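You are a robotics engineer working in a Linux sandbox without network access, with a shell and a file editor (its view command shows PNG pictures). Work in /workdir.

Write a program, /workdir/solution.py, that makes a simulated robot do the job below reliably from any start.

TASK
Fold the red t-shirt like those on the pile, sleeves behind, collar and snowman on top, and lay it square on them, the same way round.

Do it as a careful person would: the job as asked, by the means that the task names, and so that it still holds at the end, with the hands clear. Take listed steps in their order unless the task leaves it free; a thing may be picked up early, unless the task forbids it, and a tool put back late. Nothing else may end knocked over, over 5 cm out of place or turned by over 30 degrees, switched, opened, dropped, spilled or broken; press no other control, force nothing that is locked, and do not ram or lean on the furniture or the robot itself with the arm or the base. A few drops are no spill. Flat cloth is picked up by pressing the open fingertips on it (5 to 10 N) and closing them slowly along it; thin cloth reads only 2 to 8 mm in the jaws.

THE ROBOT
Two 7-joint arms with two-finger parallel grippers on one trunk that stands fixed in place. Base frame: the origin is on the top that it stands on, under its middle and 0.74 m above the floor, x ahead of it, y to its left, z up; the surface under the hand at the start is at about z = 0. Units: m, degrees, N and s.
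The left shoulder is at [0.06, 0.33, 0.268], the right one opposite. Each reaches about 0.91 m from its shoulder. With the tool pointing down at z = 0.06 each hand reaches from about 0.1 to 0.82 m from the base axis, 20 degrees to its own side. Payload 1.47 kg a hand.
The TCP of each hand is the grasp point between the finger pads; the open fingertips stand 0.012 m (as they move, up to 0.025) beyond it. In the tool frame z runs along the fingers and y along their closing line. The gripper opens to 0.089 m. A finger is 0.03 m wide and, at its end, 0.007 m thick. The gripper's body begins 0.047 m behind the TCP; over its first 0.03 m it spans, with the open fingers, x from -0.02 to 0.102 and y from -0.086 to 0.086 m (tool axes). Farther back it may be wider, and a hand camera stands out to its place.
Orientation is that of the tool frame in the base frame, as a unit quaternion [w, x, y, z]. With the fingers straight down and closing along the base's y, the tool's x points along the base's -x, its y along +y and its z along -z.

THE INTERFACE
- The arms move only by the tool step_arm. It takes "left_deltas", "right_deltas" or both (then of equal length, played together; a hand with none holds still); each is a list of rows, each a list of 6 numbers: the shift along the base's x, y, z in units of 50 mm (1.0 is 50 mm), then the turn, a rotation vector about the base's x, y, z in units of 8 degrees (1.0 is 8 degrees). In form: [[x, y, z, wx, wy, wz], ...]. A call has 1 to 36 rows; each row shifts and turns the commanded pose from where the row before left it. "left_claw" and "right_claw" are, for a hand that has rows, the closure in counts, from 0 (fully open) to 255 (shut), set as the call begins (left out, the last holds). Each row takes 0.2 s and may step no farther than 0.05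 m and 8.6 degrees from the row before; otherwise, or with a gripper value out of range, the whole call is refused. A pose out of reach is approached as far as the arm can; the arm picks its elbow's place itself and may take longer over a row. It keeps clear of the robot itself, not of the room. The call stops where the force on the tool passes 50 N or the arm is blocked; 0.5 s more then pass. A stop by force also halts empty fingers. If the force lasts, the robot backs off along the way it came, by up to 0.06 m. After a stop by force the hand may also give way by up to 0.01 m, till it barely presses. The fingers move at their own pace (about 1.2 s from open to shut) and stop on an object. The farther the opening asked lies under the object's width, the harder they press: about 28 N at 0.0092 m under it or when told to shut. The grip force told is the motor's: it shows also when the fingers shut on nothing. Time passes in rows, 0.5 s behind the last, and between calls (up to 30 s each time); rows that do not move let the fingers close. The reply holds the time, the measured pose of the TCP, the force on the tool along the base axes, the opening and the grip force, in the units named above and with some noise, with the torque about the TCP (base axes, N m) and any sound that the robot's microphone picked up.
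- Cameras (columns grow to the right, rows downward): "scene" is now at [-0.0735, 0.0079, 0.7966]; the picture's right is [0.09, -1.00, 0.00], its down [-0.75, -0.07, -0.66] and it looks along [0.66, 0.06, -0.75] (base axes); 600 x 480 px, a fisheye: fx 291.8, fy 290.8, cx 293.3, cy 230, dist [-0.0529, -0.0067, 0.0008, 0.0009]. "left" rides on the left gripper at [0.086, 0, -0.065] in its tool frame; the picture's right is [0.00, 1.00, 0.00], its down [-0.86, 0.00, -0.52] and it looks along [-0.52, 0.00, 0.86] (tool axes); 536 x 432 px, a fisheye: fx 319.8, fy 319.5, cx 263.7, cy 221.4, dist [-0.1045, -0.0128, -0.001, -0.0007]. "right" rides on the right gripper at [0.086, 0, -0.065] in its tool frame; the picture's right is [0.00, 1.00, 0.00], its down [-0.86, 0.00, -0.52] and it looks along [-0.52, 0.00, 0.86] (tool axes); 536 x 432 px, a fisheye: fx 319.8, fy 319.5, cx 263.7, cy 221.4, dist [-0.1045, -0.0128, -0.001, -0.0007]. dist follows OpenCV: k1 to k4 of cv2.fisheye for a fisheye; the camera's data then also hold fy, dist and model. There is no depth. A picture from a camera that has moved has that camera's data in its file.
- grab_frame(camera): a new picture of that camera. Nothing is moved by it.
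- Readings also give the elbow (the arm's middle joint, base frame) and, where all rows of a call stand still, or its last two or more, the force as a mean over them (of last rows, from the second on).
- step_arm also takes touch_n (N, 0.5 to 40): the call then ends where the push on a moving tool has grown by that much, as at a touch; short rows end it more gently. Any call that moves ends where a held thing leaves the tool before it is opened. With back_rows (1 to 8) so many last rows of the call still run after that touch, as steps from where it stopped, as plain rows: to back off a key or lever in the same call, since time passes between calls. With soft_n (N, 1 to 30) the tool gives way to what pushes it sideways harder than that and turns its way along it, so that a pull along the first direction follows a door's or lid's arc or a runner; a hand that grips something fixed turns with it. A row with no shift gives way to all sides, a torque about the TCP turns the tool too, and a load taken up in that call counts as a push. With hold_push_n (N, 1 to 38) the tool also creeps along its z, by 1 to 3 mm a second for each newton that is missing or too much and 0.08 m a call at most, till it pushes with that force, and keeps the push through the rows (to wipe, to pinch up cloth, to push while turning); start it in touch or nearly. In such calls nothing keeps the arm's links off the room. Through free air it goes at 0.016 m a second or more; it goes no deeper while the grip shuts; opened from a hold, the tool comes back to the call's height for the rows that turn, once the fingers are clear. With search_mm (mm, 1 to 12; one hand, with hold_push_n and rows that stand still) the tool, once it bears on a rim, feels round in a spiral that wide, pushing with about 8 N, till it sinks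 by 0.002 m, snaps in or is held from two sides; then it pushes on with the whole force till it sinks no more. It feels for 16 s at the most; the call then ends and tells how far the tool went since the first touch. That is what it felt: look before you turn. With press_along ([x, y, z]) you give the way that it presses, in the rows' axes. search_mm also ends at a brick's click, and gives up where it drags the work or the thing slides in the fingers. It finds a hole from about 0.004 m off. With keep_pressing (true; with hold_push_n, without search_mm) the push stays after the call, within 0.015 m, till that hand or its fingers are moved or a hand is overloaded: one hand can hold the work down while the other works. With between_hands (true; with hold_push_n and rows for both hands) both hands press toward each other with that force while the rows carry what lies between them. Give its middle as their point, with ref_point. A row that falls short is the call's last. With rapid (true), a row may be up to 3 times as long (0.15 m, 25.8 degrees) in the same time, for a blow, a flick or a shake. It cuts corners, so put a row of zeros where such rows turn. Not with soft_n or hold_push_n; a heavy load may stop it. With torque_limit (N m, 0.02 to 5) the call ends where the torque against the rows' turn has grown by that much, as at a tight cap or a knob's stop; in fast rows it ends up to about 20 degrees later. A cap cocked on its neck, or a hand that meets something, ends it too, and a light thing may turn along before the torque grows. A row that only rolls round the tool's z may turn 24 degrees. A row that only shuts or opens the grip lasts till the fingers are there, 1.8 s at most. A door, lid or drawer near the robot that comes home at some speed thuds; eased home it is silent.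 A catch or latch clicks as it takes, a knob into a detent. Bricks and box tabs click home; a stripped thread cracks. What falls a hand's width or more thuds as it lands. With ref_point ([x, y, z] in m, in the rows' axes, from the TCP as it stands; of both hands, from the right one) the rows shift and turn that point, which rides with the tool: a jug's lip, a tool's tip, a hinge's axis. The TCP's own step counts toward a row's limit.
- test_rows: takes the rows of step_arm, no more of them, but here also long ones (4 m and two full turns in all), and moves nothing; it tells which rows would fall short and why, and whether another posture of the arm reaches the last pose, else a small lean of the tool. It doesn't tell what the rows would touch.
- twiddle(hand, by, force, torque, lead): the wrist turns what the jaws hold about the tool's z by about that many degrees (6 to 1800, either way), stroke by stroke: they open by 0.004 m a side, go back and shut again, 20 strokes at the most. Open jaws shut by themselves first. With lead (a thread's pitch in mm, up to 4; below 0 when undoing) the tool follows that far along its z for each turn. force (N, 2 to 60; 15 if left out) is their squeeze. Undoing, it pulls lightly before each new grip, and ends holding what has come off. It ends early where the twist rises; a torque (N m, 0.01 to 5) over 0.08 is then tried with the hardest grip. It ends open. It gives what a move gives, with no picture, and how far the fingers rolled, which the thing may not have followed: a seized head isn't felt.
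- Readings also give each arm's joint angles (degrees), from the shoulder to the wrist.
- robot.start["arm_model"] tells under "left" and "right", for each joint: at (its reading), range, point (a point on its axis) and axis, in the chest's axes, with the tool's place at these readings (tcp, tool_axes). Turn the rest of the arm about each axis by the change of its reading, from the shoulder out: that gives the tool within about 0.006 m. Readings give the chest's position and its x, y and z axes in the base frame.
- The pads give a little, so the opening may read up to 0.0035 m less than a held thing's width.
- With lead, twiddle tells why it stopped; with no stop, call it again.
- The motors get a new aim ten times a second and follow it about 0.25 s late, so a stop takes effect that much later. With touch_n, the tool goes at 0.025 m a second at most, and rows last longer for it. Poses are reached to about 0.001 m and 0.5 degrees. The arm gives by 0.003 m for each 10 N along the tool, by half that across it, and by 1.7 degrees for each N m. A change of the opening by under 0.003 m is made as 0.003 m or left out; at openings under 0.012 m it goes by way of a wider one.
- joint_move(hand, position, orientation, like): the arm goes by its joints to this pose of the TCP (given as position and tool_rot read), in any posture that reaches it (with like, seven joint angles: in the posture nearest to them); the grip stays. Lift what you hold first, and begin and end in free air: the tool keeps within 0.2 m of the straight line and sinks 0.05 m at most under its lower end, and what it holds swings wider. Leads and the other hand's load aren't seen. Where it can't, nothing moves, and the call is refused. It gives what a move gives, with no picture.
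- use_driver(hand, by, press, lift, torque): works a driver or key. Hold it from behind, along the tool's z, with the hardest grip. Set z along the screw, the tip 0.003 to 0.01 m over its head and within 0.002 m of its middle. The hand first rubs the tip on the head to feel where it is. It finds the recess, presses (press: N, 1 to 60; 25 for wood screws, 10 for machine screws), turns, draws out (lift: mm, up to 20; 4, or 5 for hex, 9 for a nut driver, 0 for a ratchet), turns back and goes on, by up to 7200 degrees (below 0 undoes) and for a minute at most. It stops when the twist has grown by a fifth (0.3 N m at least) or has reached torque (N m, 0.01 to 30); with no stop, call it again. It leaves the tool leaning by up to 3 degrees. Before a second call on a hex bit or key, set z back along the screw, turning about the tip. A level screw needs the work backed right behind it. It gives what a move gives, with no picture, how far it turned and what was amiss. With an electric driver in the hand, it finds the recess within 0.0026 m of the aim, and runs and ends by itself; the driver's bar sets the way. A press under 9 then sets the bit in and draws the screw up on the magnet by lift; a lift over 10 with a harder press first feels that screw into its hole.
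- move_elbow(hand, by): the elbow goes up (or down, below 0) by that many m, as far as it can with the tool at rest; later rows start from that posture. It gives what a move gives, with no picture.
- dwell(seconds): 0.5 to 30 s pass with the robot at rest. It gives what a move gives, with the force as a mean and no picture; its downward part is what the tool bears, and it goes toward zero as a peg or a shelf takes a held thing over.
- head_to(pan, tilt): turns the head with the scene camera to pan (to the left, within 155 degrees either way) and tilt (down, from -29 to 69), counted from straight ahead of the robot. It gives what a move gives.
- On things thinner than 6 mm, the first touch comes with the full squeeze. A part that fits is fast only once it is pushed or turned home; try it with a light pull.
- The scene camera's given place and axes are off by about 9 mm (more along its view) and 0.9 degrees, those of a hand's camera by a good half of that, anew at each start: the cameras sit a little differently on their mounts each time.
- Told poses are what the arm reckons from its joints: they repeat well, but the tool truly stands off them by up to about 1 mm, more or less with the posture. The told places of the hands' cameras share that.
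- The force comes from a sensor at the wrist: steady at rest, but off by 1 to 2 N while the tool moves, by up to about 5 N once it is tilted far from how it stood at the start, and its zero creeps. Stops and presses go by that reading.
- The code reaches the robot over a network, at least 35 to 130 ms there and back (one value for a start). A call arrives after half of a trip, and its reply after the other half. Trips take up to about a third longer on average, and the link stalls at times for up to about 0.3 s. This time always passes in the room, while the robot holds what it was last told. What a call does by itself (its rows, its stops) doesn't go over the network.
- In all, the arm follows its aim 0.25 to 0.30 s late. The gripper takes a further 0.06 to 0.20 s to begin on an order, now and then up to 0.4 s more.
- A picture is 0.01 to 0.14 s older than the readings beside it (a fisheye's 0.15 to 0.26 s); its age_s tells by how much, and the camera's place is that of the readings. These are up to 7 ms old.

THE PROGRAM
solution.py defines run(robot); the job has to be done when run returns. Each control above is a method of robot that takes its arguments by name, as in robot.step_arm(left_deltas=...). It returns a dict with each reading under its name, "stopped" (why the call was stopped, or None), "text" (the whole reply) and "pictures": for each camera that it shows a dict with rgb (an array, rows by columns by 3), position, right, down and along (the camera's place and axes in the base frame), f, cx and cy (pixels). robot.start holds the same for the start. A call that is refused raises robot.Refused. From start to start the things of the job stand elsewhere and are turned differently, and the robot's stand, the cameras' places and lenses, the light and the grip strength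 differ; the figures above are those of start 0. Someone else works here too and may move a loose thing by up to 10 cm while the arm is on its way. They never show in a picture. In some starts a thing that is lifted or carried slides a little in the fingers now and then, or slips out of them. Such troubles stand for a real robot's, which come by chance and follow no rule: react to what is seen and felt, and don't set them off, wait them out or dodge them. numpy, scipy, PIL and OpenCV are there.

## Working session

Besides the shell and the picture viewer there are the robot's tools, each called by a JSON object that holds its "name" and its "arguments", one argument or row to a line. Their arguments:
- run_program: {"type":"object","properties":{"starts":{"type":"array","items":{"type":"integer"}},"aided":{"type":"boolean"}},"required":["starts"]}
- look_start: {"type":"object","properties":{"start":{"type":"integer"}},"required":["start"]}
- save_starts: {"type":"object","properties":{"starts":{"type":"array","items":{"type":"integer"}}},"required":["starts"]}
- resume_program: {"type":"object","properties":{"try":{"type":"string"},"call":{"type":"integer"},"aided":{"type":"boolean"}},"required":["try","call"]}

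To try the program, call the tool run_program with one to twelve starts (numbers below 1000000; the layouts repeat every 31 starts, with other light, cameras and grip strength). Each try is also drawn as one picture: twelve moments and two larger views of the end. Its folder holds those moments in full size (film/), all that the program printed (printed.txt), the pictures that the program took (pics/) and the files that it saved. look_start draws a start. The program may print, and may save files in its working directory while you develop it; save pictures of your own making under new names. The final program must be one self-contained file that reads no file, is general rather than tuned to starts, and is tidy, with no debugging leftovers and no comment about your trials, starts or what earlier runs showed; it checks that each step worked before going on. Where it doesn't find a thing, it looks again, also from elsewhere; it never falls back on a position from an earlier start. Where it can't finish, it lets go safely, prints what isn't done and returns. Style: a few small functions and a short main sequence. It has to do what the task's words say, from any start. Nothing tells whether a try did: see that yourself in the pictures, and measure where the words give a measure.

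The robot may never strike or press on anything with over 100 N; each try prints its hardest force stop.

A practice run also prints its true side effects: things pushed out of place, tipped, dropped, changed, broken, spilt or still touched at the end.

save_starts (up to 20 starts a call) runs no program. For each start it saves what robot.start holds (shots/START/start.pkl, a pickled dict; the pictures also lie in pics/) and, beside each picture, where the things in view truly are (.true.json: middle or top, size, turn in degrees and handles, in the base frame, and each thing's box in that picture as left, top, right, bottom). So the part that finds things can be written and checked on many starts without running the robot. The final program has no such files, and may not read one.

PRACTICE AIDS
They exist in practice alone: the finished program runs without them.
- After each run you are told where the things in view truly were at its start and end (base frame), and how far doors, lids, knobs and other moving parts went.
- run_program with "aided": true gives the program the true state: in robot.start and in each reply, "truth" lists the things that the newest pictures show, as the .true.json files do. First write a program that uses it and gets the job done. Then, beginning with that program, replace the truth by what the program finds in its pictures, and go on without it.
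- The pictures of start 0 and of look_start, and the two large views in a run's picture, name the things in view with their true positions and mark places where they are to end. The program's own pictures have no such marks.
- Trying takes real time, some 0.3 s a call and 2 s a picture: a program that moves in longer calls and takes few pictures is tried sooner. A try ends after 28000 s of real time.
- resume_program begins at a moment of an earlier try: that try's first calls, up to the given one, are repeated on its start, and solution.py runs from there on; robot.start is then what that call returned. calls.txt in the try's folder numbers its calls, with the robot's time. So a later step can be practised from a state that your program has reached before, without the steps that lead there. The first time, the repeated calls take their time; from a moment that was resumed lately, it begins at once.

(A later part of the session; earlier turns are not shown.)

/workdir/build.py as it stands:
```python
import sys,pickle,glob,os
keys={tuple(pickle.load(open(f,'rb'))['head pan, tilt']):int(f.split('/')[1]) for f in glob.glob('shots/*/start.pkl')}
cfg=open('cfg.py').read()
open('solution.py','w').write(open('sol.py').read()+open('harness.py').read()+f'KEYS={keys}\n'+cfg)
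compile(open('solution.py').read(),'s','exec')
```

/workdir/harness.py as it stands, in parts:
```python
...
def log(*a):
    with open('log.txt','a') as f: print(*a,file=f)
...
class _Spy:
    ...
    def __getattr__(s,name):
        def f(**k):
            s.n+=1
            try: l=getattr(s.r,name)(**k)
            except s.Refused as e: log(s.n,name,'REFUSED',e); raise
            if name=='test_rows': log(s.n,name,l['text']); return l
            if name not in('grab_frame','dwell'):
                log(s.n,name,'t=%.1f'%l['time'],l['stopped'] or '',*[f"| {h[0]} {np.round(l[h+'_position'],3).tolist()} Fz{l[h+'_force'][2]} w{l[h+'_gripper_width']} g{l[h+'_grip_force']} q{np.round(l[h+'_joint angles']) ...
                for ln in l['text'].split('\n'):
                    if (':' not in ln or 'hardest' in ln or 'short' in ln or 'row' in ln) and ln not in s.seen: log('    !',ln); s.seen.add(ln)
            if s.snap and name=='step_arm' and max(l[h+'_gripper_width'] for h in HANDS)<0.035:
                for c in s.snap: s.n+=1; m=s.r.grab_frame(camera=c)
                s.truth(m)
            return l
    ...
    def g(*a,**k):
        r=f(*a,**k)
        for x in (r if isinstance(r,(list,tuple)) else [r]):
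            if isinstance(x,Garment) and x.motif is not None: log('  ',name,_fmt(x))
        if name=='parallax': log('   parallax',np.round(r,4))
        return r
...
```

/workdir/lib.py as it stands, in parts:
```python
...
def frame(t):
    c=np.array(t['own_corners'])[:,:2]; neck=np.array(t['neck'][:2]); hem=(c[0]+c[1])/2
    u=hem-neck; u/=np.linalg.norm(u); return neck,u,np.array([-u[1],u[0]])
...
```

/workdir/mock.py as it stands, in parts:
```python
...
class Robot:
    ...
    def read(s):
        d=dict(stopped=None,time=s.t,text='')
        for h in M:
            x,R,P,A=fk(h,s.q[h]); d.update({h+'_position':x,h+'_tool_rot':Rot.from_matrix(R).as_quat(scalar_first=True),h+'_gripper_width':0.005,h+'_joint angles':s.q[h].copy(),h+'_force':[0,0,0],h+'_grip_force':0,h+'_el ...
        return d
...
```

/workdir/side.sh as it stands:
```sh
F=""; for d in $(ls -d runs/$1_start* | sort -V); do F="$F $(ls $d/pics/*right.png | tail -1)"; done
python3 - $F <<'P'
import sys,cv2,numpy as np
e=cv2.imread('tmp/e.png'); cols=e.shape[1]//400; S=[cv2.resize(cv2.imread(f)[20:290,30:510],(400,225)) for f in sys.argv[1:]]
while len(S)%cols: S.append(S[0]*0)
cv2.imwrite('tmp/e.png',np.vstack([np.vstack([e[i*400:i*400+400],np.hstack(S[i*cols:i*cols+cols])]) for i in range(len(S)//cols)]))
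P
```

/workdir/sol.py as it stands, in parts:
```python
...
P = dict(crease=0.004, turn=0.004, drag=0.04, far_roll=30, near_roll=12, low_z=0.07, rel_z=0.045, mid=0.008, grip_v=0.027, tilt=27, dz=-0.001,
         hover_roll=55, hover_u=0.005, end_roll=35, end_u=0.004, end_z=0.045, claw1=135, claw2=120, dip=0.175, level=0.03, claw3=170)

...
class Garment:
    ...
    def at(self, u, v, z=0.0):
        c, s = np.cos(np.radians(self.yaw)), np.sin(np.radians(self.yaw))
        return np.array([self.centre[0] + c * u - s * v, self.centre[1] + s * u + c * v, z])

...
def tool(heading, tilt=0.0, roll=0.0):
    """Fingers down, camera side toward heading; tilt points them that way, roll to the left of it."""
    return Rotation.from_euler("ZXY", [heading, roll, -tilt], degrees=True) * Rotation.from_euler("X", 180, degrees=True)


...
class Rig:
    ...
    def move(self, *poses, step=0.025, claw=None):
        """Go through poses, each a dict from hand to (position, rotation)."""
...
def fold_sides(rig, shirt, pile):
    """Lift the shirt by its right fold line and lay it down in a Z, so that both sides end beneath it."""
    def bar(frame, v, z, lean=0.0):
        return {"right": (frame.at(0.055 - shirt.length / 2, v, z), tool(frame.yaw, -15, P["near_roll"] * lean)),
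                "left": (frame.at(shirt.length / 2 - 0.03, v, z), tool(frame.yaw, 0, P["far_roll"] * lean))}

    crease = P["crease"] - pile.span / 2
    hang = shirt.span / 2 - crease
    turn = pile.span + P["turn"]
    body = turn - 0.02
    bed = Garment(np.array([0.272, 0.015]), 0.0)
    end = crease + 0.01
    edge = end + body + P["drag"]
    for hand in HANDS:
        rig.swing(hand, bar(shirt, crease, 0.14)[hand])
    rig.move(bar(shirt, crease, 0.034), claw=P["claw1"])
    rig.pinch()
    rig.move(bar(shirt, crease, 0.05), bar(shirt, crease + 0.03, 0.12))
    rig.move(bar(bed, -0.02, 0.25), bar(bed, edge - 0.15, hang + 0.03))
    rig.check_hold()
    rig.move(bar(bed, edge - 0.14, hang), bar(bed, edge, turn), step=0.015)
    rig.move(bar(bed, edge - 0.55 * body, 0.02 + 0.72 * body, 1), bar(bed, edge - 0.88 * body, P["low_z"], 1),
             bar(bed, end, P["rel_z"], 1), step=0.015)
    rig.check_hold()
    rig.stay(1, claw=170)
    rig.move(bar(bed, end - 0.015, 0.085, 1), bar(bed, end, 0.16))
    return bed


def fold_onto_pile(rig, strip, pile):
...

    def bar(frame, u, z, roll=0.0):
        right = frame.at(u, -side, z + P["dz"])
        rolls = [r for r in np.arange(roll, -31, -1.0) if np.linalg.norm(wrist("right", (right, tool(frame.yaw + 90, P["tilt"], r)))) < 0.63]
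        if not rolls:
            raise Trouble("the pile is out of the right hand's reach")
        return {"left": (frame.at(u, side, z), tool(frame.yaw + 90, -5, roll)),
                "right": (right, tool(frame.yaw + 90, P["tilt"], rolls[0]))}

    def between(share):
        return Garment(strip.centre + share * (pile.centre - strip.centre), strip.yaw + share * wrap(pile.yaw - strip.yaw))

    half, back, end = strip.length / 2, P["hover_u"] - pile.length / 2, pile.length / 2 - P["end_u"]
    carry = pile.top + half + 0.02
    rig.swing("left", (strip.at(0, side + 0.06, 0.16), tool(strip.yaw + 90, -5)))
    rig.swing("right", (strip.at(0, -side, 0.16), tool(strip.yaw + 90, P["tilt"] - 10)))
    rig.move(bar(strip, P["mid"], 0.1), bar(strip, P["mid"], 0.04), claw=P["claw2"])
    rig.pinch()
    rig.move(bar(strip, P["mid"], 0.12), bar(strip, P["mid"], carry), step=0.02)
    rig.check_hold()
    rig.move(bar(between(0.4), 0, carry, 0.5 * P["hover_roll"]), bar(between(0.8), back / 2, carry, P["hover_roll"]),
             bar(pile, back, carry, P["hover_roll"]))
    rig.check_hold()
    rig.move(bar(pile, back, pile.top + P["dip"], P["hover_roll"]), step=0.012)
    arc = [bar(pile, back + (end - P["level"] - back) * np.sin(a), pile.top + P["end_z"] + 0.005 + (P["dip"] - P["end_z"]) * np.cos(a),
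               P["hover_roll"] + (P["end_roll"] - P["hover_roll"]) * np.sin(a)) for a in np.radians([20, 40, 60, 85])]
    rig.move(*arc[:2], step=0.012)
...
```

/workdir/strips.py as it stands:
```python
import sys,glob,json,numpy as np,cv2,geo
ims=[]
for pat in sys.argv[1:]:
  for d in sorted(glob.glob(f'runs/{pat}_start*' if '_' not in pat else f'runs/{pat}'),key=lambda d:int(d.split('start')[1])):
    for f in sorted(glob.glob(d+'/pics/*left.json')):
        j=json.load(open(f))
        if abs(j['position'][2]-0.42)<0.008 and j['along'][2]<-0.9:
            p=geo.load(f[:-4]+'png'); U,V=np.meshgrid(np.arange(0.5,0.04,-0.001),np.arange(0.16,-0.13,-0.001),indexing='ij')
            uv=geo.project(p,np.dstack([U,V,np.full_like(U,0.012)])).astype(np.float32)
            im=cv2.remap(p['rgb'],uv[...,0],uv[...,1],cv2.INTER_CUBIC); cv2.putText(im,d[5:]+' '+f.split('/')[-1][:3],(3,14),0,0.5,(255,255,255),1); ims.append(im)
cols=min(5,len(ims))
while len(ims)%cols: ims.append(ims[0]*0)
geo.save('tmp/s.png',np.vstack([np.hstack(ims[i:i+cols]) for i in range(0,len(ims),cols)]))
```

View /workdir/tmp/m.png

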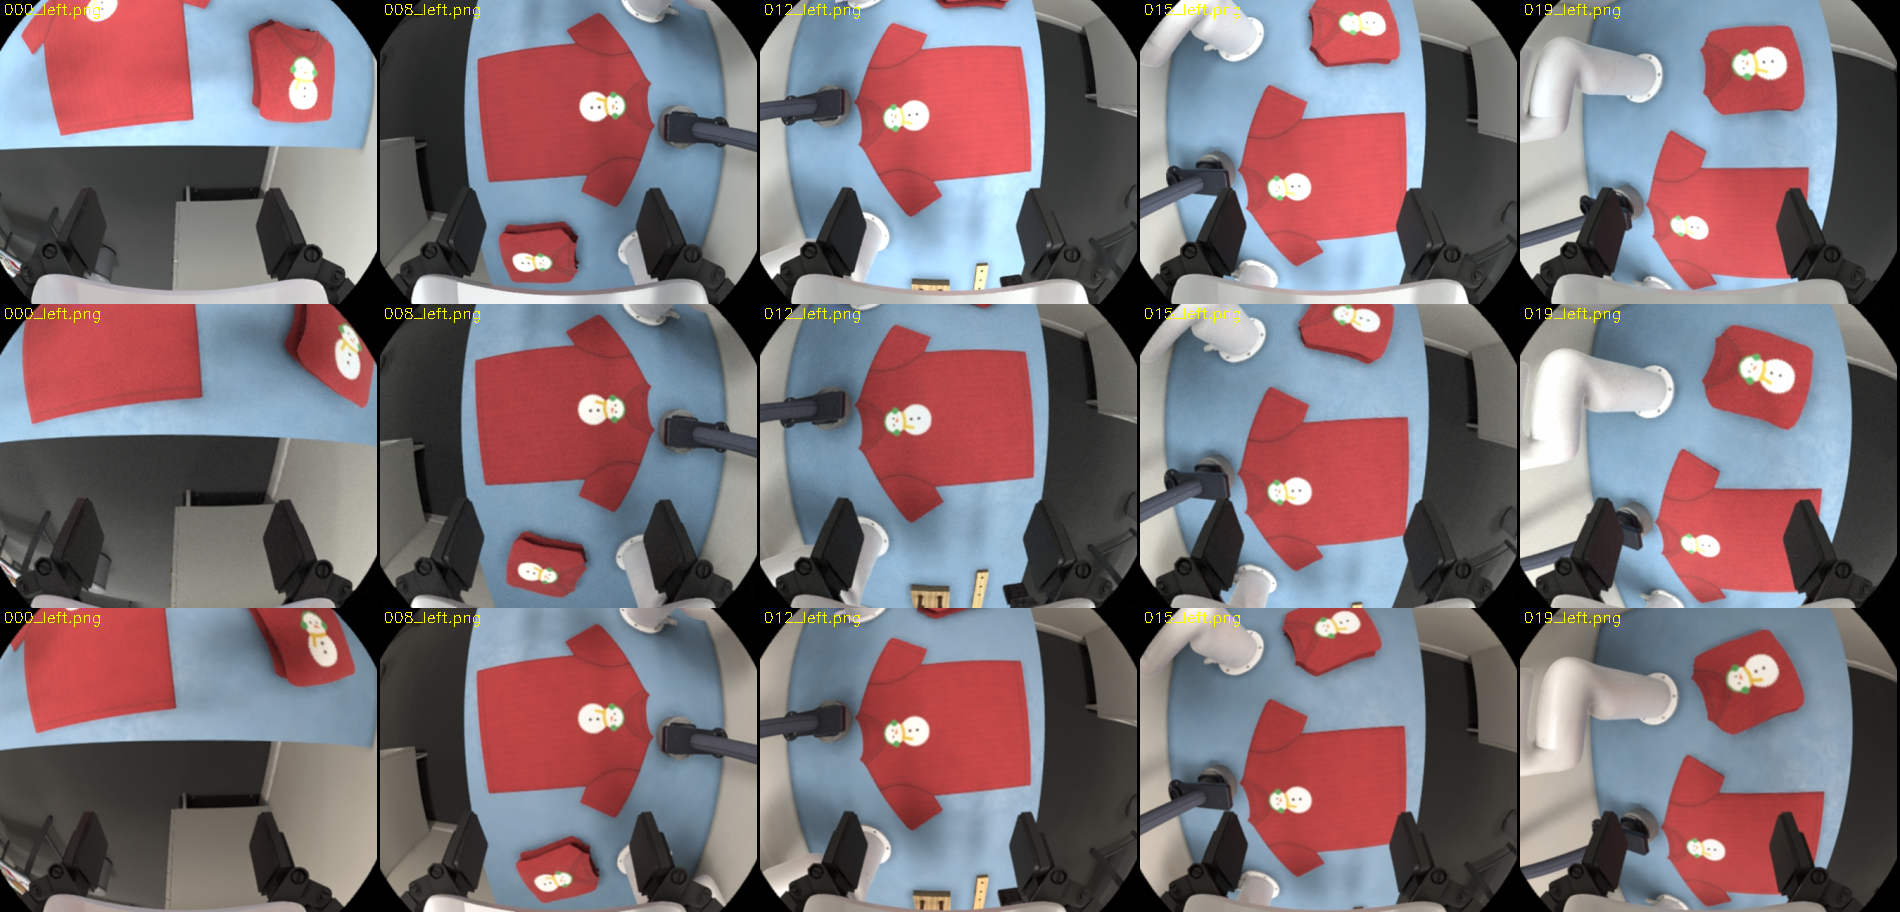

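```bash
cd /workdir && cat > gf.py <<'E'
import sys,glob,re,json
for pat in sys.argv[1:]:
  for d in sorted(glob.glob(f'runs/{pat}_start*'),key=lambda d:int(d.split('start')[1])):
    L=open(d+'/log.txt').read().split('\n'); seq=[]; t0=0; cur=None; out=[]
    for l in L:
        m=re.match(r'\d+ (\w+) t=([\d.]+).*\| l .* w([\d.]+) g([-\d.]+) .*\| r .* w([\d.]+) g([-\d.]+)',l)
        if m:
            t,wl,gl,wr,gr=map(float,m.groups()[1:])
            if wl<0.012 or wr<0.012:
                if cur is None: cur=dict(dt=t-t0,l=[],r=[],w=(wl,wr),T=[]); out.append(cur)
                cur['l'].append(round(gl)); cur['r'].append(round(gr))
            else: cur=None
            t0=t
        elif cur and l.startswith('   T '): cur['T'].append(json.loads(l.split('own_corners=')[1].split()[0]))
    if not out: continue
    c=out[0]; st=[l for l in L if 'top=0.012' in l]
    print(d[5:],'dt%.1f'%c['dt'],c['l'],c['r'],'hemx',[t[1][0] for t in c['T'][2:3]],'hemy',[round(t[1][1]-t[0][1],3) for t in c['T'][2:3]],st[0].split('L=')[1][:-10] if st else '',*(['|dt%.1f'%out[1]['dt'],out[1]['l'][:3],out[1]['r'][:3]] if len(out)>1 else []))
E
python3 gf.py 012 013 014 015 016
```

```text
012_start2 dt5.6 [9, 8, 8, 8, 8] [7, 6, 6, 6, 6] hemx [0.468] hemy [0.023] 0.380 W=0.167 span=0.169 rag=0.001 motif=[-0.079, -0.0] |dt2.4 [19, 18, 17] [16, 16, 14]
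012_start4 dt2.5 [27, 27, 26, 26, 27] [27, 27, 27, 26, 27] hemx [0.473] hemy [0.013] 0.388 W=0.169 span=0.169 rag=0.000 motif=[-0.079, 0.003] |dt5.6 [12, 12, 11] [16, 16, 14]
012_start6 dt5.6 [8, 9, 8, 9, 9] [28, 28, 28, 28, 28] hemx [0.463] hemy [-0.007] 0.386 W=0.158 span=0.168 rag=0.005 motif=[-0.081, 0.004] |dt5.6 [10, 9, 8] [22, 22, 21]
012_start7 dt5.7 [7, 7, 8, 7, 6] [7, 6, 7, 6, 6] hemx [0.467] hemy [0.0] 0.390 W=0.167 span=0.171 rag=0.002 motif=[-0.079, -0.008] |dt2.1 [17, 17, 28] [16, 16, 15]
012_start9 dt5.6 [7, 7, 7, 7, 7] [22, 22, 22, 22, 22] hemx [0.464] hemy [-0.007] 0.395 W=0.158 span=0.163 rag=0.003 motif=[-0.08, 0.005] |dt2.0 [17, 16, 16] [15, 15, 14]
012_start23 dt5.6 [6, 6, 6, 7, 6] [8, 8, 8, 7, 8] hemx [0.467] hemy [0.001] 0.388 W=0.163 span=0.170 rag=0.003 motif=[-0.077, -0.008] |dt2.0 [14, 14, 25] [17, 17, 16]
012_start24 dt2.4 [28, 28, 28, 28, 28] [18, 17, 17, 18, 17] hemx [0.468] hemy [0.014] 0.384 W=0.167 span=0.174 rag=0.004 motif=[-0.079, 0.003] |dt5.6 [23, 23, 22] [15, 15, 14]
013_start1 dt2.4 [28, 28, 28, 28, 28] [28, 28, 27, 28, 28] hemx [0.46] hemy [0.011] 0.375 W=0.171 span=0.175 rag=0.002 motif=[-0.074, -0.007] |dt5.6 [13, 13, 13] [18, 17, 27]
013_start5 dt2.4 [28, 29, 28, 27, 28] [28, 28, 28, 28, 28] hemx [0.467] hemy [0.014] 0.380 W=0.156 span=0.163 rag=0.003 motif=[-0.079, 0.004] |dt5.6 [25, 24, 23] [12, 11, 10]
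013_start8 dt2.4 [28, 29, 28, 28, 28] [17, 16, 17, 17, 17] hemx [0.465] hemy [0.018] 0.382 W=0.165 span=0.167 rag=0.001 motif=[-0.079, 0.0] |dt5.6 [11, 11, 10] [19, 19, 17]
013_start10 dt2.4 [26, 26, 26, 25, 25] [26, 25, 26, 26, 26] hemx [0.469] hemy [0.009] 0.380 W=0.149 span=0.157 rag=0.005 motif=[-0.078, 0.008] |dt5.6 [22, 23, 22] [11, 11, 10]
013_start11 dt2.4 [28, 28, 29, 28, 28] [28, 28, 28, 28, 28] hemx [0.466] hemy [0.005] 0.371 W=0.157 span=0.159 rag=0.001 motif=[-0.075, 0.0] |dt2.3 [18, 16, 15] [17, 16, 28]
013_start12 dt2.2 [28, 27, 28, 28, 28] [28, 28, 28, 28, 28] hemx [0.464] hemy [-0.002] 0.405 W=0.177 span=0.182 rag=0.003 motif=[-0.079, -0.004] |dt5.6 [12, 12, 10] [15, 15, 28]
013_start13 dt2.4 [28, 28, 27, 28, 28] [28, 28, 28, 27, 28] hemx [0.463] hemy [0.006] 0.387 W=0.175 span=0.178 rag=0.001 motif=[-0.074, -0.006] |dt5.6 [13, 11, 11] [23, 22, 21]
013_start14 dt5.6 [7, 8, 7, 7, 7] [8, 8, 8, 8, 7] hemx [0.464] hemy [-0.007] 0.392 W=0.169 span=0.178 rag=0.005 motif=[-0.078, -0.004] |dt5.7 [14, 14, 14] [14, 14, 12]
015_start15 dt5.7 [12, 11, 11, 11, 11] [19, 18, 18, 18, 18] hemx [0.46] hemy [0.001] 0.388 W=0.157 span=0.161 rag=0.002 motif=[-0.08, 0.001] |dt2.2 [21, 21, 20] [21, 22, 20]
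015_start17 dt5.6 [8, 7, 6, 6, 5] [28, 28, 28, 28, 28] hemx [0.453] hemy [0.021] 0.387 W=0.169 span=0.184 rag=0.008 motif=[-0.074, -0.01] |dt5.6 [14, 14, 28] [21, 20, 19]
015_start19 dt5.6 [9, 8, 8, 8, 8] [28, 28, 28, 28, 29] hemx [0.469] hemy [0.017] 0.386 W=0.157 span=0.160 rag=0.002 motif=[-0.08, 0.002] |dt5.6 [8, 8, 8] [16, 16, 14]
016_start16 dt2.8 [28, 28, 28, 28, 28] [28, 28, 28, 28, 28] hemx [0.465] hemy [0.017] 0.386 W=0.166 span=0.170 rag=0.002 motif=[-0.079, -0.003] |dt2.0 [18, 18, 17] [21, 21, 20]
016_start18 dt5.7 [10, 10, 9, 10, 9] [28, 28, 28, 28, 28] hemx [0.463] hemy [-0.003] 0.389 W=0.161 span=0.164 rag=0.003 motif=[-0.08, 0.002] |dt5.7 [16, 15, 14] [15, 14, 13]
016_start20 dt2.6 [22, 22, 22, 22, 22] [23, 22, 22, 22, 22] hemx [0.468] hemy [0.014] 0.385 W=0.158 span=0.165 rag=0.004 motif=[-0.081, 0.004] |dt2.2 [17, 16, 16] [13, 12, 11]
016_start21 dt5.7 [8, 7, 8, 7, 7] [28, 28, 28, 28, 28] hemx [0.471] hemy [0.014] 0.386 W=0.172 span=0.176 rag=0.002 motif=[-0.079, -0.003] |dt1.7 [27, 28, 27] [28, 28, 28]
016_start22 dt2.8 [26, 26, 26, 26, 26] [26, 26, 26, 26, 26] hemx [0.469] hemy [0.014] 0.387 W=0.164 span=0.167 rag=0.002 motif=[-0.08, -0.0] |dt2.1 [16, 16, 26] [17, 17, 26]
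016_start25 dt5.5 [7, 5, 5, 6, 5] [7, 7, 7, 7, 7] hemx [0.458] hemy [0.013] 0.388 W=0.161 span=0.169 rag=0.004 motif=[-0.073, -0.001] |dt5.6 [11, 9, 23] [17, 16, 14]
016_start27 dt2.2 [17, 17, 16, 28, 28] [28, 28, 28, 28, 28] hemx [0.451] hemy [0.024] 0.378 W=0.162 span=0.173 rag=0.006 motif=[-0.075, -0.004] |dt2.2 [17, 16, 28] [16, 15, 13]
```

```bash
cd /workdir && python3 - <<'E'
s=open('sol.py').read()
s=s.replace("claw3=170)","claw3=170,\n         stretch=0.0, spread=0, hem_in=0.03, tilt2=27)")
s=s.replace('''    def bar(frame, v, z, lean=0.0):
        return {"right": (frame.at(0.055 - shirt.length / 2, v, z), tool(frame.yaw, -15, P["near_roll"] * lean)),
                "left": (frame.at(shirt.length / 2 - 0.03, v, z), tool(frame.yaw, 0, P["far_roll"] * lean))}
''','''    def bar(frame, v, z, lean=0.0, taut=1):
        return {"right": (frame.at(0.055 - shirt.length / 2, v, z), tool(frame.yaw, -15, P["near_roll"] * lean)),
                "left": (frame.at(shirt.length / 2 - P["hem_in"] + taut * P["stretch"], v, z), tool(frame.yaw, taut * P["spread"], P["far_roll"] * lean))}
''')
s=s.replace("bar(shirt, crease, 0.14)[hand]","bar(shirt, crease, 0.14, taut=0)[hand]").replace("bar(shirt, crease, 0.034)","bar(shirt, crease, 0.034, taut=0)").replace("bar(shirt, crease, 0.05)","bar(shirt, crease, 0.05, taut=0)")
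s=s.replace('''    def bar(frame, u, z, roll=0.0):
        right''','''    def bar(frame, u, z, roll=0.0, tilt=P["tilt2"]):
        right''').replace('tool(frame.yaw + 90, P["tilt"], r)','tool(frame.yaw + 90, tilt, r)').replace('tool(frame.yaw + 90, P["tilt"], rolls[0])','tool(frame.yaw + 90, tilt, rolls[0])')
s=s.replace('rig.move(bar(strip, P["mid"], 0.1), bar(strip, P["mid"], 0.04), claw','rig.move(bar(strip, P["mid"], 0.1, 0, P["tilt"]), bar(strip, P["mid"], 0.04, 0, P["tilt"]), claw')
s=s.replace('rig.move(bar(strip, P["mid"], 0.12), bar','rig.move(bar(strip, P["mid"], 0.05, 0, P["tilt"]), bar(strip, P["mid"], 0.12), bar')
open('sol.py','w').write(s)
h=open('harness.py').read()
h=h.replace("Fz{l[h+'_force'][2]}","Fx{l[h+'_force'][0]} Fz{l[h+'_force'][2]}")
open('harness.py','w').write(h)
E
cat > cfg.py <<'E'
COMMON=dict(snap=['left'],level=0.045)
S1=dict(stretch=0.005);S2=dict(stretch=0.01);S3=dict(stretch=0.002,spread=10);S4=dict(stretch=0.005,hem_in=0.02)
A=dict(tilt2=37);B=dict(tilt=18,grip_v=0.018,tilt2=27);C=dict(tilt=18,grip_v=0.018,tilt2=35);D=dict(tilt2=45)
VARIANTS={25:{**S1,**A},27:{**S2,**B},17:{**S3,**C},28:{**S4,**D},30:{**S1,**C},0:{**S2,**D},3:{**S3,**A},2:{**S4,**B}}
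TRACE=['nearest','measure_pile','parallax']
E
python3 build.py && python3 dry.py 25 27 17 28 30 0 3 2
```

```text
25 [0.269, 0.375] 2.0 t=92 {'arms': (0.012, 48)}
27 [0.33, 0.325] 4.0 t=91 {'arms': (0.012, 48)}
17 [0.307, 0.351] -17.0 t=92 {'arms': (0.012, 48)}
28 [0.307, 0.342] 10.0 t=92 {'arms': (0.012, 48)}
30 [0.365, 0.293] 2.0 t=91 {'arms': (0.012, 48)}
0 [0.268, 0.35] -14.0 t=92 {'arms': (0.012, 48)}
3 [0.285, 0.364] 0.0 t=92 {'arms': (0.012, 48)}
2 [0.281, 0.327] -11.0 t=92 {'arms': (0.012, 48)}
```

{"name": "run_program", "arguments": {
  "starts": [25,27,17,28,30,0,3,2],
  "aided": true
}}

```text
start 25: the program ran to its end; ended at 121 s after 87 calls; force stops 0; side effects: none; picture: runs/017_start25/film.png
truly, at the start (base frame, m): red t-shirt middle [0.255, -0.03, 0.002], its own corners (two of the hem, then the upper outer ends) [[0.473, -0.163, 0.002], [0.446, 0.137, 0.003], [0.134, 0.19, 0.003], [0.174, -0.269, 0.003]], the middle of its top edge [0.076, -0.046, 0.002], 100% lying open; folded red t-shirt middle [0.269, 0.375, 0.051], turned 92.0 degrees; folded red t-shirt middle [0.269, 0.38, 0.03], turned 93.0 degrees; folded red t-shirt middle [0.263, 0.375, 0.01], turned 91.0 degrees; yarn peg middle [0.253, -0.52, 0.065], turned 90.0 degrees; yarn peg middle [0.197, -0.52, 0.065], turned 90.0 degrees; yarn peg middle [0.253, -0.575, 0.065], turned 90.0 degrees
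truly, at the end (base frame, m): red t-shirt middle [0.267, 0.375, 0.075], its own corners (two of the hem, then the upper outer ends) [[0.175, 0.314, 0.064], [0.186, 0.398, 0.071], [0.226, 0.362, 0.066], [0.205, 0.382, 0.073]], the middle of its top edge [0.166, 0.375, 0.069], 29% lying open; folded red t-shirt middle [0.269, 0.375, 0.051], turned 92.0 degrees; folded red t-shirt middle [0.263, 0.375, 0.01], turned 91.0 degrees; folded red t-shirt middle [0.269, 0.38, 0.03], turned 93.0 degrees

start 27: the program ran to its end; ended at 117 s after 87 calls; force stops 0; side effects: none; picture: runs/017_start27/film.png
truly, at the start (base frame, m): red t-shirt middle [0.255, -0.03, 0.002], its own corners (two of the hem, then the upper outer ends) [[0.473, -0.163, 0.002], [0.446, 0.137, 0.003], [0.134, 0.19, 0.003], [0.174, -0.269, 0.003]], the middle of its top edge [0.076, -0.046, 0.002], 100% lying open; folded red t-shirt middle [0.33, 0.325, 0.051], turned 94.0 degrees; folded red t-shirt middle [0.33, 0.329, 0.03], turned 95.0 degrees; folded red t-shirt middle [0.325, 0.324, 0.01], turned 93.0 degrees; yarn peg middle [0.253, -0.52, 0.065], turned 90.0 degrees; yarn peg middle [0.197, -0.52, 0.065], turned 90.0 degrees
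truly, at the end (base frame, m): red t-shirt middle [0.336, 0.327, 0.074], its own corners (two of the hem, then the upper outer ends) [[0.255, 0.288, 0.076], [0.244, 0.354, 0.069], [0.302, 0.319, 0.066], [0.293, 0.351, 0.075]], the middle of its top edge [0.236, 0.315, 0.066], 29% lying open; folded red t-shirt middle [0.33, 0.325, 0.051], turned 94.0 degrees; folded red t-shirt middle [0.325, 0.324, 0.01], turned 93.0 degrees; folded red t-shirt middle [0.33, 0.329, 0.03], turned 95.0 degrees

start 17: the program ran to its end; ended at 127 s after 87 calls; force stops 0; side effects: none; picture: runs/017_start17/film.png
truly, at the start (base frame, m): red t-shirt middle [0.255, -0.03, 0.002], its own corners (two of the hem, then the upper outer ends) [[0.473, -0.163, 0.002], [0.446, 0.137, 0.003], [0.134, 0.19, 0.003], [0.174, -0.269, 0.003]], the middle of its top edge [0.076, -0.046, 0.002], 100% lying open; folded red t-shirt middle [0.307, 0.351, 0.051], turned 73.0 degrees; folded red t-shirt middle [0.313, 0.358, 0.03], turned 74.0 degrees; folded red t-shirt middle [0.306, 0.354, 0.01], turned 72.0 degrees; yarn peg middle [0.253, -0.52, 0.065], turned 90.0 degrees
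truly, at the end (base frame, m): red t-shirt middle [0.309, 0.354, 0.074], its own corners (two of the hem, then the upper outer ends) [[0.208, 0.331, 0.067], [0.236, 0.401, 0.069], [0.265, 0.358, 0.066], [0.263, 0.387, 0.082]], the middle of its top edge [0.217, 0.382, 0.063], 29% lying open; folded red t-shirt middle [0.307, 0.351, 0.051], turned 73.0 degrees; folded red t-shirt middle [0.306, 0.354, 0.01], turned 72.0 degrees; folded red t-shirt middle [0.313, 0.358, 0.03], turned 74.0 degrees

start 28: the program ran to its end; ended at 126 s after 87 calls; force stops 0; side effects: none; picture: runs/017_start28/film.png
truly, at the start (base frame, m): red t-shirt middle [0.255, -0.03, 0.002], its own corners (two of the hem, then the upper outer ends) [[0.473, -0.163, 0.002], [0.446, 0.137, 0.003], [0.134, 0.19, 0.003], [0.174, -0.269, 0.003]], the middle of its top edge [0.076, -0.046, 0.002], 100% lying open; folded red t-shirt middle [0.307, 0.342, 0.051], turned 100.0 degrees; folded red t-shirt middle [0.307, 0.346, 0.03], turned 101.0 degrees; folded red t-shirt middle [0.303, 0.339, 0.01], turned 99.0 degrees; yarn peg middle [0.253, -0.52, 0.065], turned 90.0 degrees; yarn peg middle [0.197, -0.52, 0.065], turned 90.0 degrees
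truly, at the end (base frame, m): red t-shirt middle [0.312, 0.349, 0.074], its own corners (two of the hem, then the upper outer ends) [[0.228, 0.272, 0.067], [0.218, 0.358, 0.068], [0.276, 0.32, 0.067], [0.265, 0.387, 0.075]], the middle of its top edge [0.216, 0.333, 0.067], 27% lying open; folded red t-shirt middle [0.307, 0.342, 0.051], turned 100.0 degrees; folded red t-shirt middle [0.303, 0.339, 0.01], turned 99.0 degrees; folded red t-shirt middle [0.307, 0.346, 0.03], turned 101.0 degrees

start 30: the program ran to its end; ended at 120 s after 87 calls; force stops 0; side effects: none; picture: runs/017_start30/film.png
truly, at the start (base frame, m): red t-shirt middle [0.255, -0.03, 0.002], its own corners (two of the hem, then the upper outer ends) [[0.473, -0.163, 0.002], [0.446, 0.137, 0.003], [0.134, 0.19, 0.003], [0.174, -0.269, 0.003]], the middle of its top edge [0.076, -0.046, 0.002], 100% lying open; folded red t-shirt middle [0.365, 0.293, 0.051], turned 92.0 degrees; folded red t-shirt middle [0.365, 0.298, 0.03], turned 93.0 degrees; folded red t-shirt middle [0.36, 0.293, 0.01], turned 90.0 degrees; yarn peg middle [0.253, -0.52, 0.065], turned 90.0 degrees; yarn peg middle [0.197, -0.52, 0.065], turned 90.0 degrees; yarn peg middle [0.253, -0.575, 0.065], turned 90.0 degrees
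truly, at the end (base frame, m): red t-shirt middle [0.37, 0.297, 0.074], its own corners (two of the hem, then the upper outer ends) [[0.286, 0.26, 0.069], [0.284, 0.322, 0.071], [0.341, 0.302, 0.066], [0.325, 0.333, 0.076]], the middle of its top edge [0.27, 0.288, 0.064], 28% lying open; folded red t-shirt middle [0.365, 0.293, 0.051], turned 92.0 degrees; folded red t-shirt middle [0.36, 0.293, 0.01], turned 90.0 degrees; folded red t-shirt middle [0.365, 0.298, 0.03], turned 93.0 degrees

start 0: the program ran to its end; ended at 121 s after 87 calls; force stops 0; side effects: none; picture: runs/017_start0/film.png
truly, at the start (base frame, m): red t-shirt middle [0.255, -0.03, 0.002], its own corners (two of the hem, then the upper outer ends) [[0.473, -0.163, 0.002], [0.446, 0.137, 0.003], [0.134, 0.19, 0.003], [0.174, -0.269, 0.003]], the middle of its top edge [0.076, -0.046, 0.002], 100% lying open; folded red t-shirt middle [0.268, 0.35, 0.051], turned 76.0 degrees; folded red t-shirt middle [0.272, 0.357, 0.03], turned 78.0 degrees; yarn peg middle [0.253, -0.52, 0.065], turned 90.0 degrees; folded red t-shirt middle [0.266, 0.352, 0.01], turned 75.0 degrees; yarn peg middle [0.197, -0.52, 0.065], turned 90.0 degrees; yarn peg middle [0.253, -0.575, 0.065], turned 90.0 degrees; yarn peg middle [0.197, -0.575, 0.065], turned 90.0 degrees
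truly, at the end (base frame, m): red t-shirt middle [0.277, 0.357, 0.073], its own corners (two of the hem, then the upper outer ends) [[0.159, 0.303, 0.069], [0.196, 0.402, 0.071], [0.226, 0.36, 0.066], [0.242, 0.398, 0.076]], the middle of its top edge [0.186, 0.39, 0.071], 30% lying open; folded red t-shirt middle [0.268, 0.35, 0.051], turned 76.0 degrees; folded red t-shirt middle [0.266, 0.352, 0.01], turned 75.0 degrees; folded red t-shirt middle [0.272, 0.357, 0.03], turned 78.0 degrees

start 3: the program ran to its end; ended at 121 s after 87 calls; force stops 0; side effects: none; picture: runs/017_start3/film.png
truly, at the start (base frame, m): red t-shirt middle [0.255, -0.03, 0.002], its own corners (two of the hem, then the upper outer ends) [[0.473, -0.163, 0.002], [0.446, 0.137, 0.003], [0.134, 0.19, 0.003], [0.174, -0.269, 0.003]], the middle of its top edge [0.076, -0.046, 0.002], 100% lying open; folded red t-shirt middle [0.285, 0.364, 0.051], turned 90.0 degrees; folded red t-shirt middle [0.285, 0.37, 0.03], turned 91.0 degrees; folded red t-shirt middle [0.28, 0.364, 0.01], turned 88.0 degrees; yarn peg middle [0.253, -0.52, 0.065], turned 90.0 degrees; yarn peg middle [0.197, -0.52, 0.065], turned 90.0 degrees; yarn peg middle [0.253, -0.575, 0.065], turned 90.0 degrees; yarn peg middle [0.197, -0.575, 0.065], turned 90.0 degrees
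truly, at the end (base frame, m): red t-shirt middle [0.288, 0.366, 0.074], its own corners (two of the hem, then the upper outer ends) [[0.201, 0.323, 0.067], [0.202, 0.383, 0.07], [0.238, 0.344, 0.066], [0.235, 0.386, 0.077]], the middle of its top edge [0.189, 0.372, 0.064], 28% lying open; folded red t-shirt middle [0.285, 0.364, 0.051], turned 90.0 degrees; folded red t-shirt middle [0.28, 0.364, 0.01], turned 88.0 degrees; folded red t-shirt middle [0.285, 0.37, 0.03], turned 91.0 degrees

start 2: the program ran to its end; ended at 122 s after 87 calls; force stops 0; side effects: none; picture: runs/017_start2/film.png
truly, at the start (base frame, m): red t-shirt middle [0.255, -0.03, 0.002], its own corners (two of the hem, then the upper outer ends) [[0.473, -0.163, 0.002], [0.446, 0.137, 0.003], [0.134, 0.19, 0.003], [0.174, -0.269, 0.003]], the middle of its top edge [0.076, -0.046, 0.002], 100% lying open; folded red t-shirt middle [0.281, 0.327, 0.051], turned 79.0 degrees; folded red t-shirt middle [0.284, 0.334, 0.03], turned 80.0 degrees; folded red t-shirt middle [0.278, 0.329, 0.01], turned 78.0 degrees; yarn peg middle [0.253, -0.52, 0.065], turned 90.0 degrees; yarn peg middle [0.197, -0.52, 0.065], turned 90.0 degrees; yarn peg middle [0.253, -0.575, 0.065], turned 90.0 degrees
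truly, at the end (base frame, m): red t-shirt middle [0.289, 0.329, 0.073], its own corners (two of the hem, then the upper outer ends) [[0.204, 0.3, 0.075], [0.209, 0.373, 0.068], [0.231, 0.334, 0.069], [0.244, 0.35, 0.074]], the middle of its top edge [0.192, 0.343, 0.064], 31% lying open; folded red t-shirt middle [0.281, 0.327, 0.051], turned 79.0 degrees; folded red t-shirt middle [0.278, 0.329, 0.01], turned 78.0 degrees; folded red t-shirt middle [0.284, 0.334, 0.03], turned 80.0 degrees
```

```bash
cd /workdir && python3 ev.py 017 && sh side.sh 017; python3 gf.py 017; python3 strips.py 017; for s in 25 27 17; do grep step_arm runs/017_start$s/log.txt | sed -n 6p | sed 's/q\[[^]]*\]//g'; done
```

```text
== runs/017_start0 {'level': 0.045, 'stretch': 0.01, 'tilt2': 45} ['real 605']
  strip [0.274, 0.011] yaw=1.1 L=0.391 W=0.163 span=0.166 rag=0.002 motif=[-0.074, -0.002] top=0.012
   strip hem v [(-28, 2), (25, 1)] slv [-29, 48] top 0.028
  c [7, 9] corners [[98, 82], [-78, 95], [-83, -92], [90, -66]] hem [[-94, -72, 69], [-82, 33, 71]] slv [[-43, 0], [-37, 40]] neck [-89, 19, 71] top 0.1
== runs/017_start2 {'level': 0.045, 'stretch': 0.005, 'hem_in': 0.02, 'tilt': 18, 'grip_v': 0.018, 'tilt2': 27} ['real 575']
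  strip [0.272, 0.017] yaw=1.1 L=0.384 W=0.168 span=0.172 rag=0.002 motif=[-0.079, -0.003] top=0.012
   strip hem v [(-37, 2), (31, 1)] slv [-35, 41] top 0.022
  c [7, 3] corners [[87, 87], [-80, 106], [-66, -101], [93, -80]] hem [[-70, -41, 75], [-79, 31, 68]] slv [[-50, -3], [-41, 16]] neck [-90, -1, 64] top 0.102
== runs/017_start3 {'level': 0.045, 'stretch': 0.002, 'spread': 10, 'tilt2': 37} ['real 609']
  strip [0.272, 0.014] yaw=-0.7 L=0.384 W=0.163 span=0.166 rag=0.002 motif=[-0.079, -0.0] top=0.012
   strip hem v [(-40, 2), (10, 1)] slv [-27, 50] top 0.024
  c [3, 2] corners [[82, -78], [88, 86], [-78, 102], [-72, -96]] hem [[-84, -41, 67], [-83, 19, 70]] slv [[-47, -20], [-50, 22]] neck [-96, 8, 64] top 0.102
== runs/017_start17 {'level': 0.045, 'stretch': 0.002, 'spread': 10, 'tilt': 18, 'grip_v': 0.018, 'tilt2': 35} ['real 640']
  strip [0.273, 0.011] yaw=-0.5 L=0.384 W=0.160 span=0.164 rag=0.002 motif=[-0.078, 0.001] top=0.012
   strip hem v [(-37, 2), (10, 1)] slv [-25, 50] top 0.022
  c [1, 3] corners [[91, 85], [-88, 89], [-75, -98], [90, -68]] hem [[-89, -48, 67], [-83, 27, 69]] slv [[-42, -6], [-53, 22]] neck [-95, 3, 63] top 0.096
== runs/017_start25 {'level': 0.045, 'stretch': 0.005, 'tilt2': 37} ['real 667']
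  strip [0.27, 0.013] yaw=-0.3 L=0.380 W=0.160 span=0.168 rag=0.005 motif=[-0.076, -0.002] top=0.012
   strip hem v [(-34, 2), (26, 2)] slv [-30, 46] top 0.024
  c [-2, 0] corners [[80, -73], [82, 88], [-96, 74], [-72, -107]] hem [[-96, -58, 64], [-82, 26, 71]] slv [[-43, -11], [-64, 9]] neck [-103, 4, 69] top 0.098
== runs/017_start27 {'level': 0.045, 'stretch': 0.01, 'tilt': 18, 'grip_v': 0.018, 'tilt2': 27} ['real 595']
  strip [0.272, 0.015] yaw=0.8 L=0.380 W=0.168 span=0.169 rag=0.001 motif=[-0.079, -0.002] top=0.012
   strip hem v [(-34, 2), (32, 2)] slv [-22, 40] top 0.023
  c [6, 2] corners [[90, -80], [89, 93], [-90, 84], [-75, -95]] hem [[-77, -32, 76], [-84, 35, 69]] slv [[-28, -4], [-35, 29]] neck [-94, -3, 66] top 0.099
== runs/017_start28 {'level': 0.045, 'stretch': 0.005, 'hem_in': 0.02, 'tilt2': 45} ['real 602']
  strip [0.274, 0.014] yaw=1.7 L=0.386 W=0.160 span=0.163 rag=0.002 motif=[-0.079, 0.0] top=0.012
   strip hem v [(-32, 2), (29, 1)] slv [-47, 50] top 0.021
  c [6, 6] corners [[83, -70], [96, 84], [-83, 95], [-80, -85]] hem [[-90, -55, 67], [-85, 31, 68]] slv [[-34, -16], [-34, 52]] neck [-91, 7, 67] top 0.099
== runs/017_start30 {'level': 0.045, 'stretch': 0.005, 'tilt': 18, 'grip_v': 0.018, 'tilt2': 35} ['real 598']
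  strip [0.272, 0.015] yaw=1.3 L=0.383 W=0.159 span=0.164 rag=0.003 motif=[-0.081, 0.0] top=0.012
   strip hem v [(-29, 2), (30, 2)] slv [-23, 48] top 0.023
  c [5, 4] corners [[89, -69], [91, 84], [-92, 85], [-79, -89]] hem [[-80, -30, 69], [-80, 32, 71]] slv [[-24, 10], [-39, 41]] neck [-95, -2, 64] top 0.097
017_start0 dt5.6 [7, 7, 6, 6, 7] [28, 28, 28, 28, 28] hemx [0.464] hemy [0.002] 0.391 W=0.163 span=0.166 rag=0.002 motif=[-0.074, -0.002] |dt2.2 [16, 16, 27] [15, 13, 11]
017_start2 dt2.5 [24, 24, 25, 23, 24] [24, 24, 24, 24, 24] hemx [0.468] hemy [0.013] 0.384 W=0.168 span=0.172 rag=0.002 motif=[-0.079, -0.003] |dt2.2 [15, 15, 14] [14, 14, 13]
017_start3 dt2.6 [27, 28, 28, 28, 28] [19, 20, 20, 19, 19] hemx [0.471] hemy [0.014] 0.384 W=0.163 span=0.166 rag=0.002 motif=[-0.079, -0.0] |dt5.6 [22, 22, 22] [14, 14, 28]
017_start17 dt5.7 [8, 8, 7, 7, 8] [4, 6, 5, 5, 5] hemx [0.472] hemy [0.004] 0.384 W=0.160 span=0.164 rag=0.002 motif=[-0.078, 0.001] |dt5.6 [11, 10, 8] [14, 14, 28]
017_start25 dt5.6 [9, 9, 8, 9, 9] [18, 16, 17, 16, 17] hemx [0.462] hemy [0.011] 0.380 W=0.160 span=0.168 rag=0.005 motif=[-0.076, -0.002] |dt2.2 [13, 12, 12] [18, 18, 16]
017_start27 dt5.6 [8, 7, 7, 8, 8] [28, 28, 28, 28, 28] hemx [0.469] hemy [0.02] 0.380 W=0.168 span=0.169 rag=0.001 motif=[-0.079, -0.002] |dt2.2 [20, 20, 20] [18, 18, 17]
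017_start28 dt2.7 [25, 23, 24, 24, 24] [24, 24, 24, 24, 23] hemx [0.47] hemy [0.013] 0.386 W=0.160 span=0.163 rag=0.002 motif=[-0.079, 0.0] |dt5.6 [20, 20, 19] [9, 10, 9]
017_start30 dt5.6 [7, 7, 7, 7, 6] [28, 28, 28, 28, 28] hemx [0.47] hemy [0.023] 0.383 W=0.159 span=0.164 rag=0.003 motif=[-0.081, 0.0] |dt2.2 [17, 17, 17] [17, 16, 15]
32 step_arm t=47.5  | l [0.445,-0.01,0.348] Fx-1.7 Fz-0.7 w0.0041 g8.5  | r [0.13,-0.01,0.347] Fx1.4 Fz-0.3 w0.0055 g17.2 
32 step_arm t=46.1  | l [0.45,-0.01,0.347] Fx-3.1 Fz-0.5 w0.004 g7.3  | r [0.129,-0.011,0.347] Fx3.0 Fz-0.3 w0.004 g27.6 
32 step_arm t=47.6  | l [0.442,-0.01,0.349] Fx-1.5 Fz-0.4 w0.004 g6.9  | r [0.13,-0.009,0.348] Fx1.2 Fz-0.2 w0.0059 g5.0 
```

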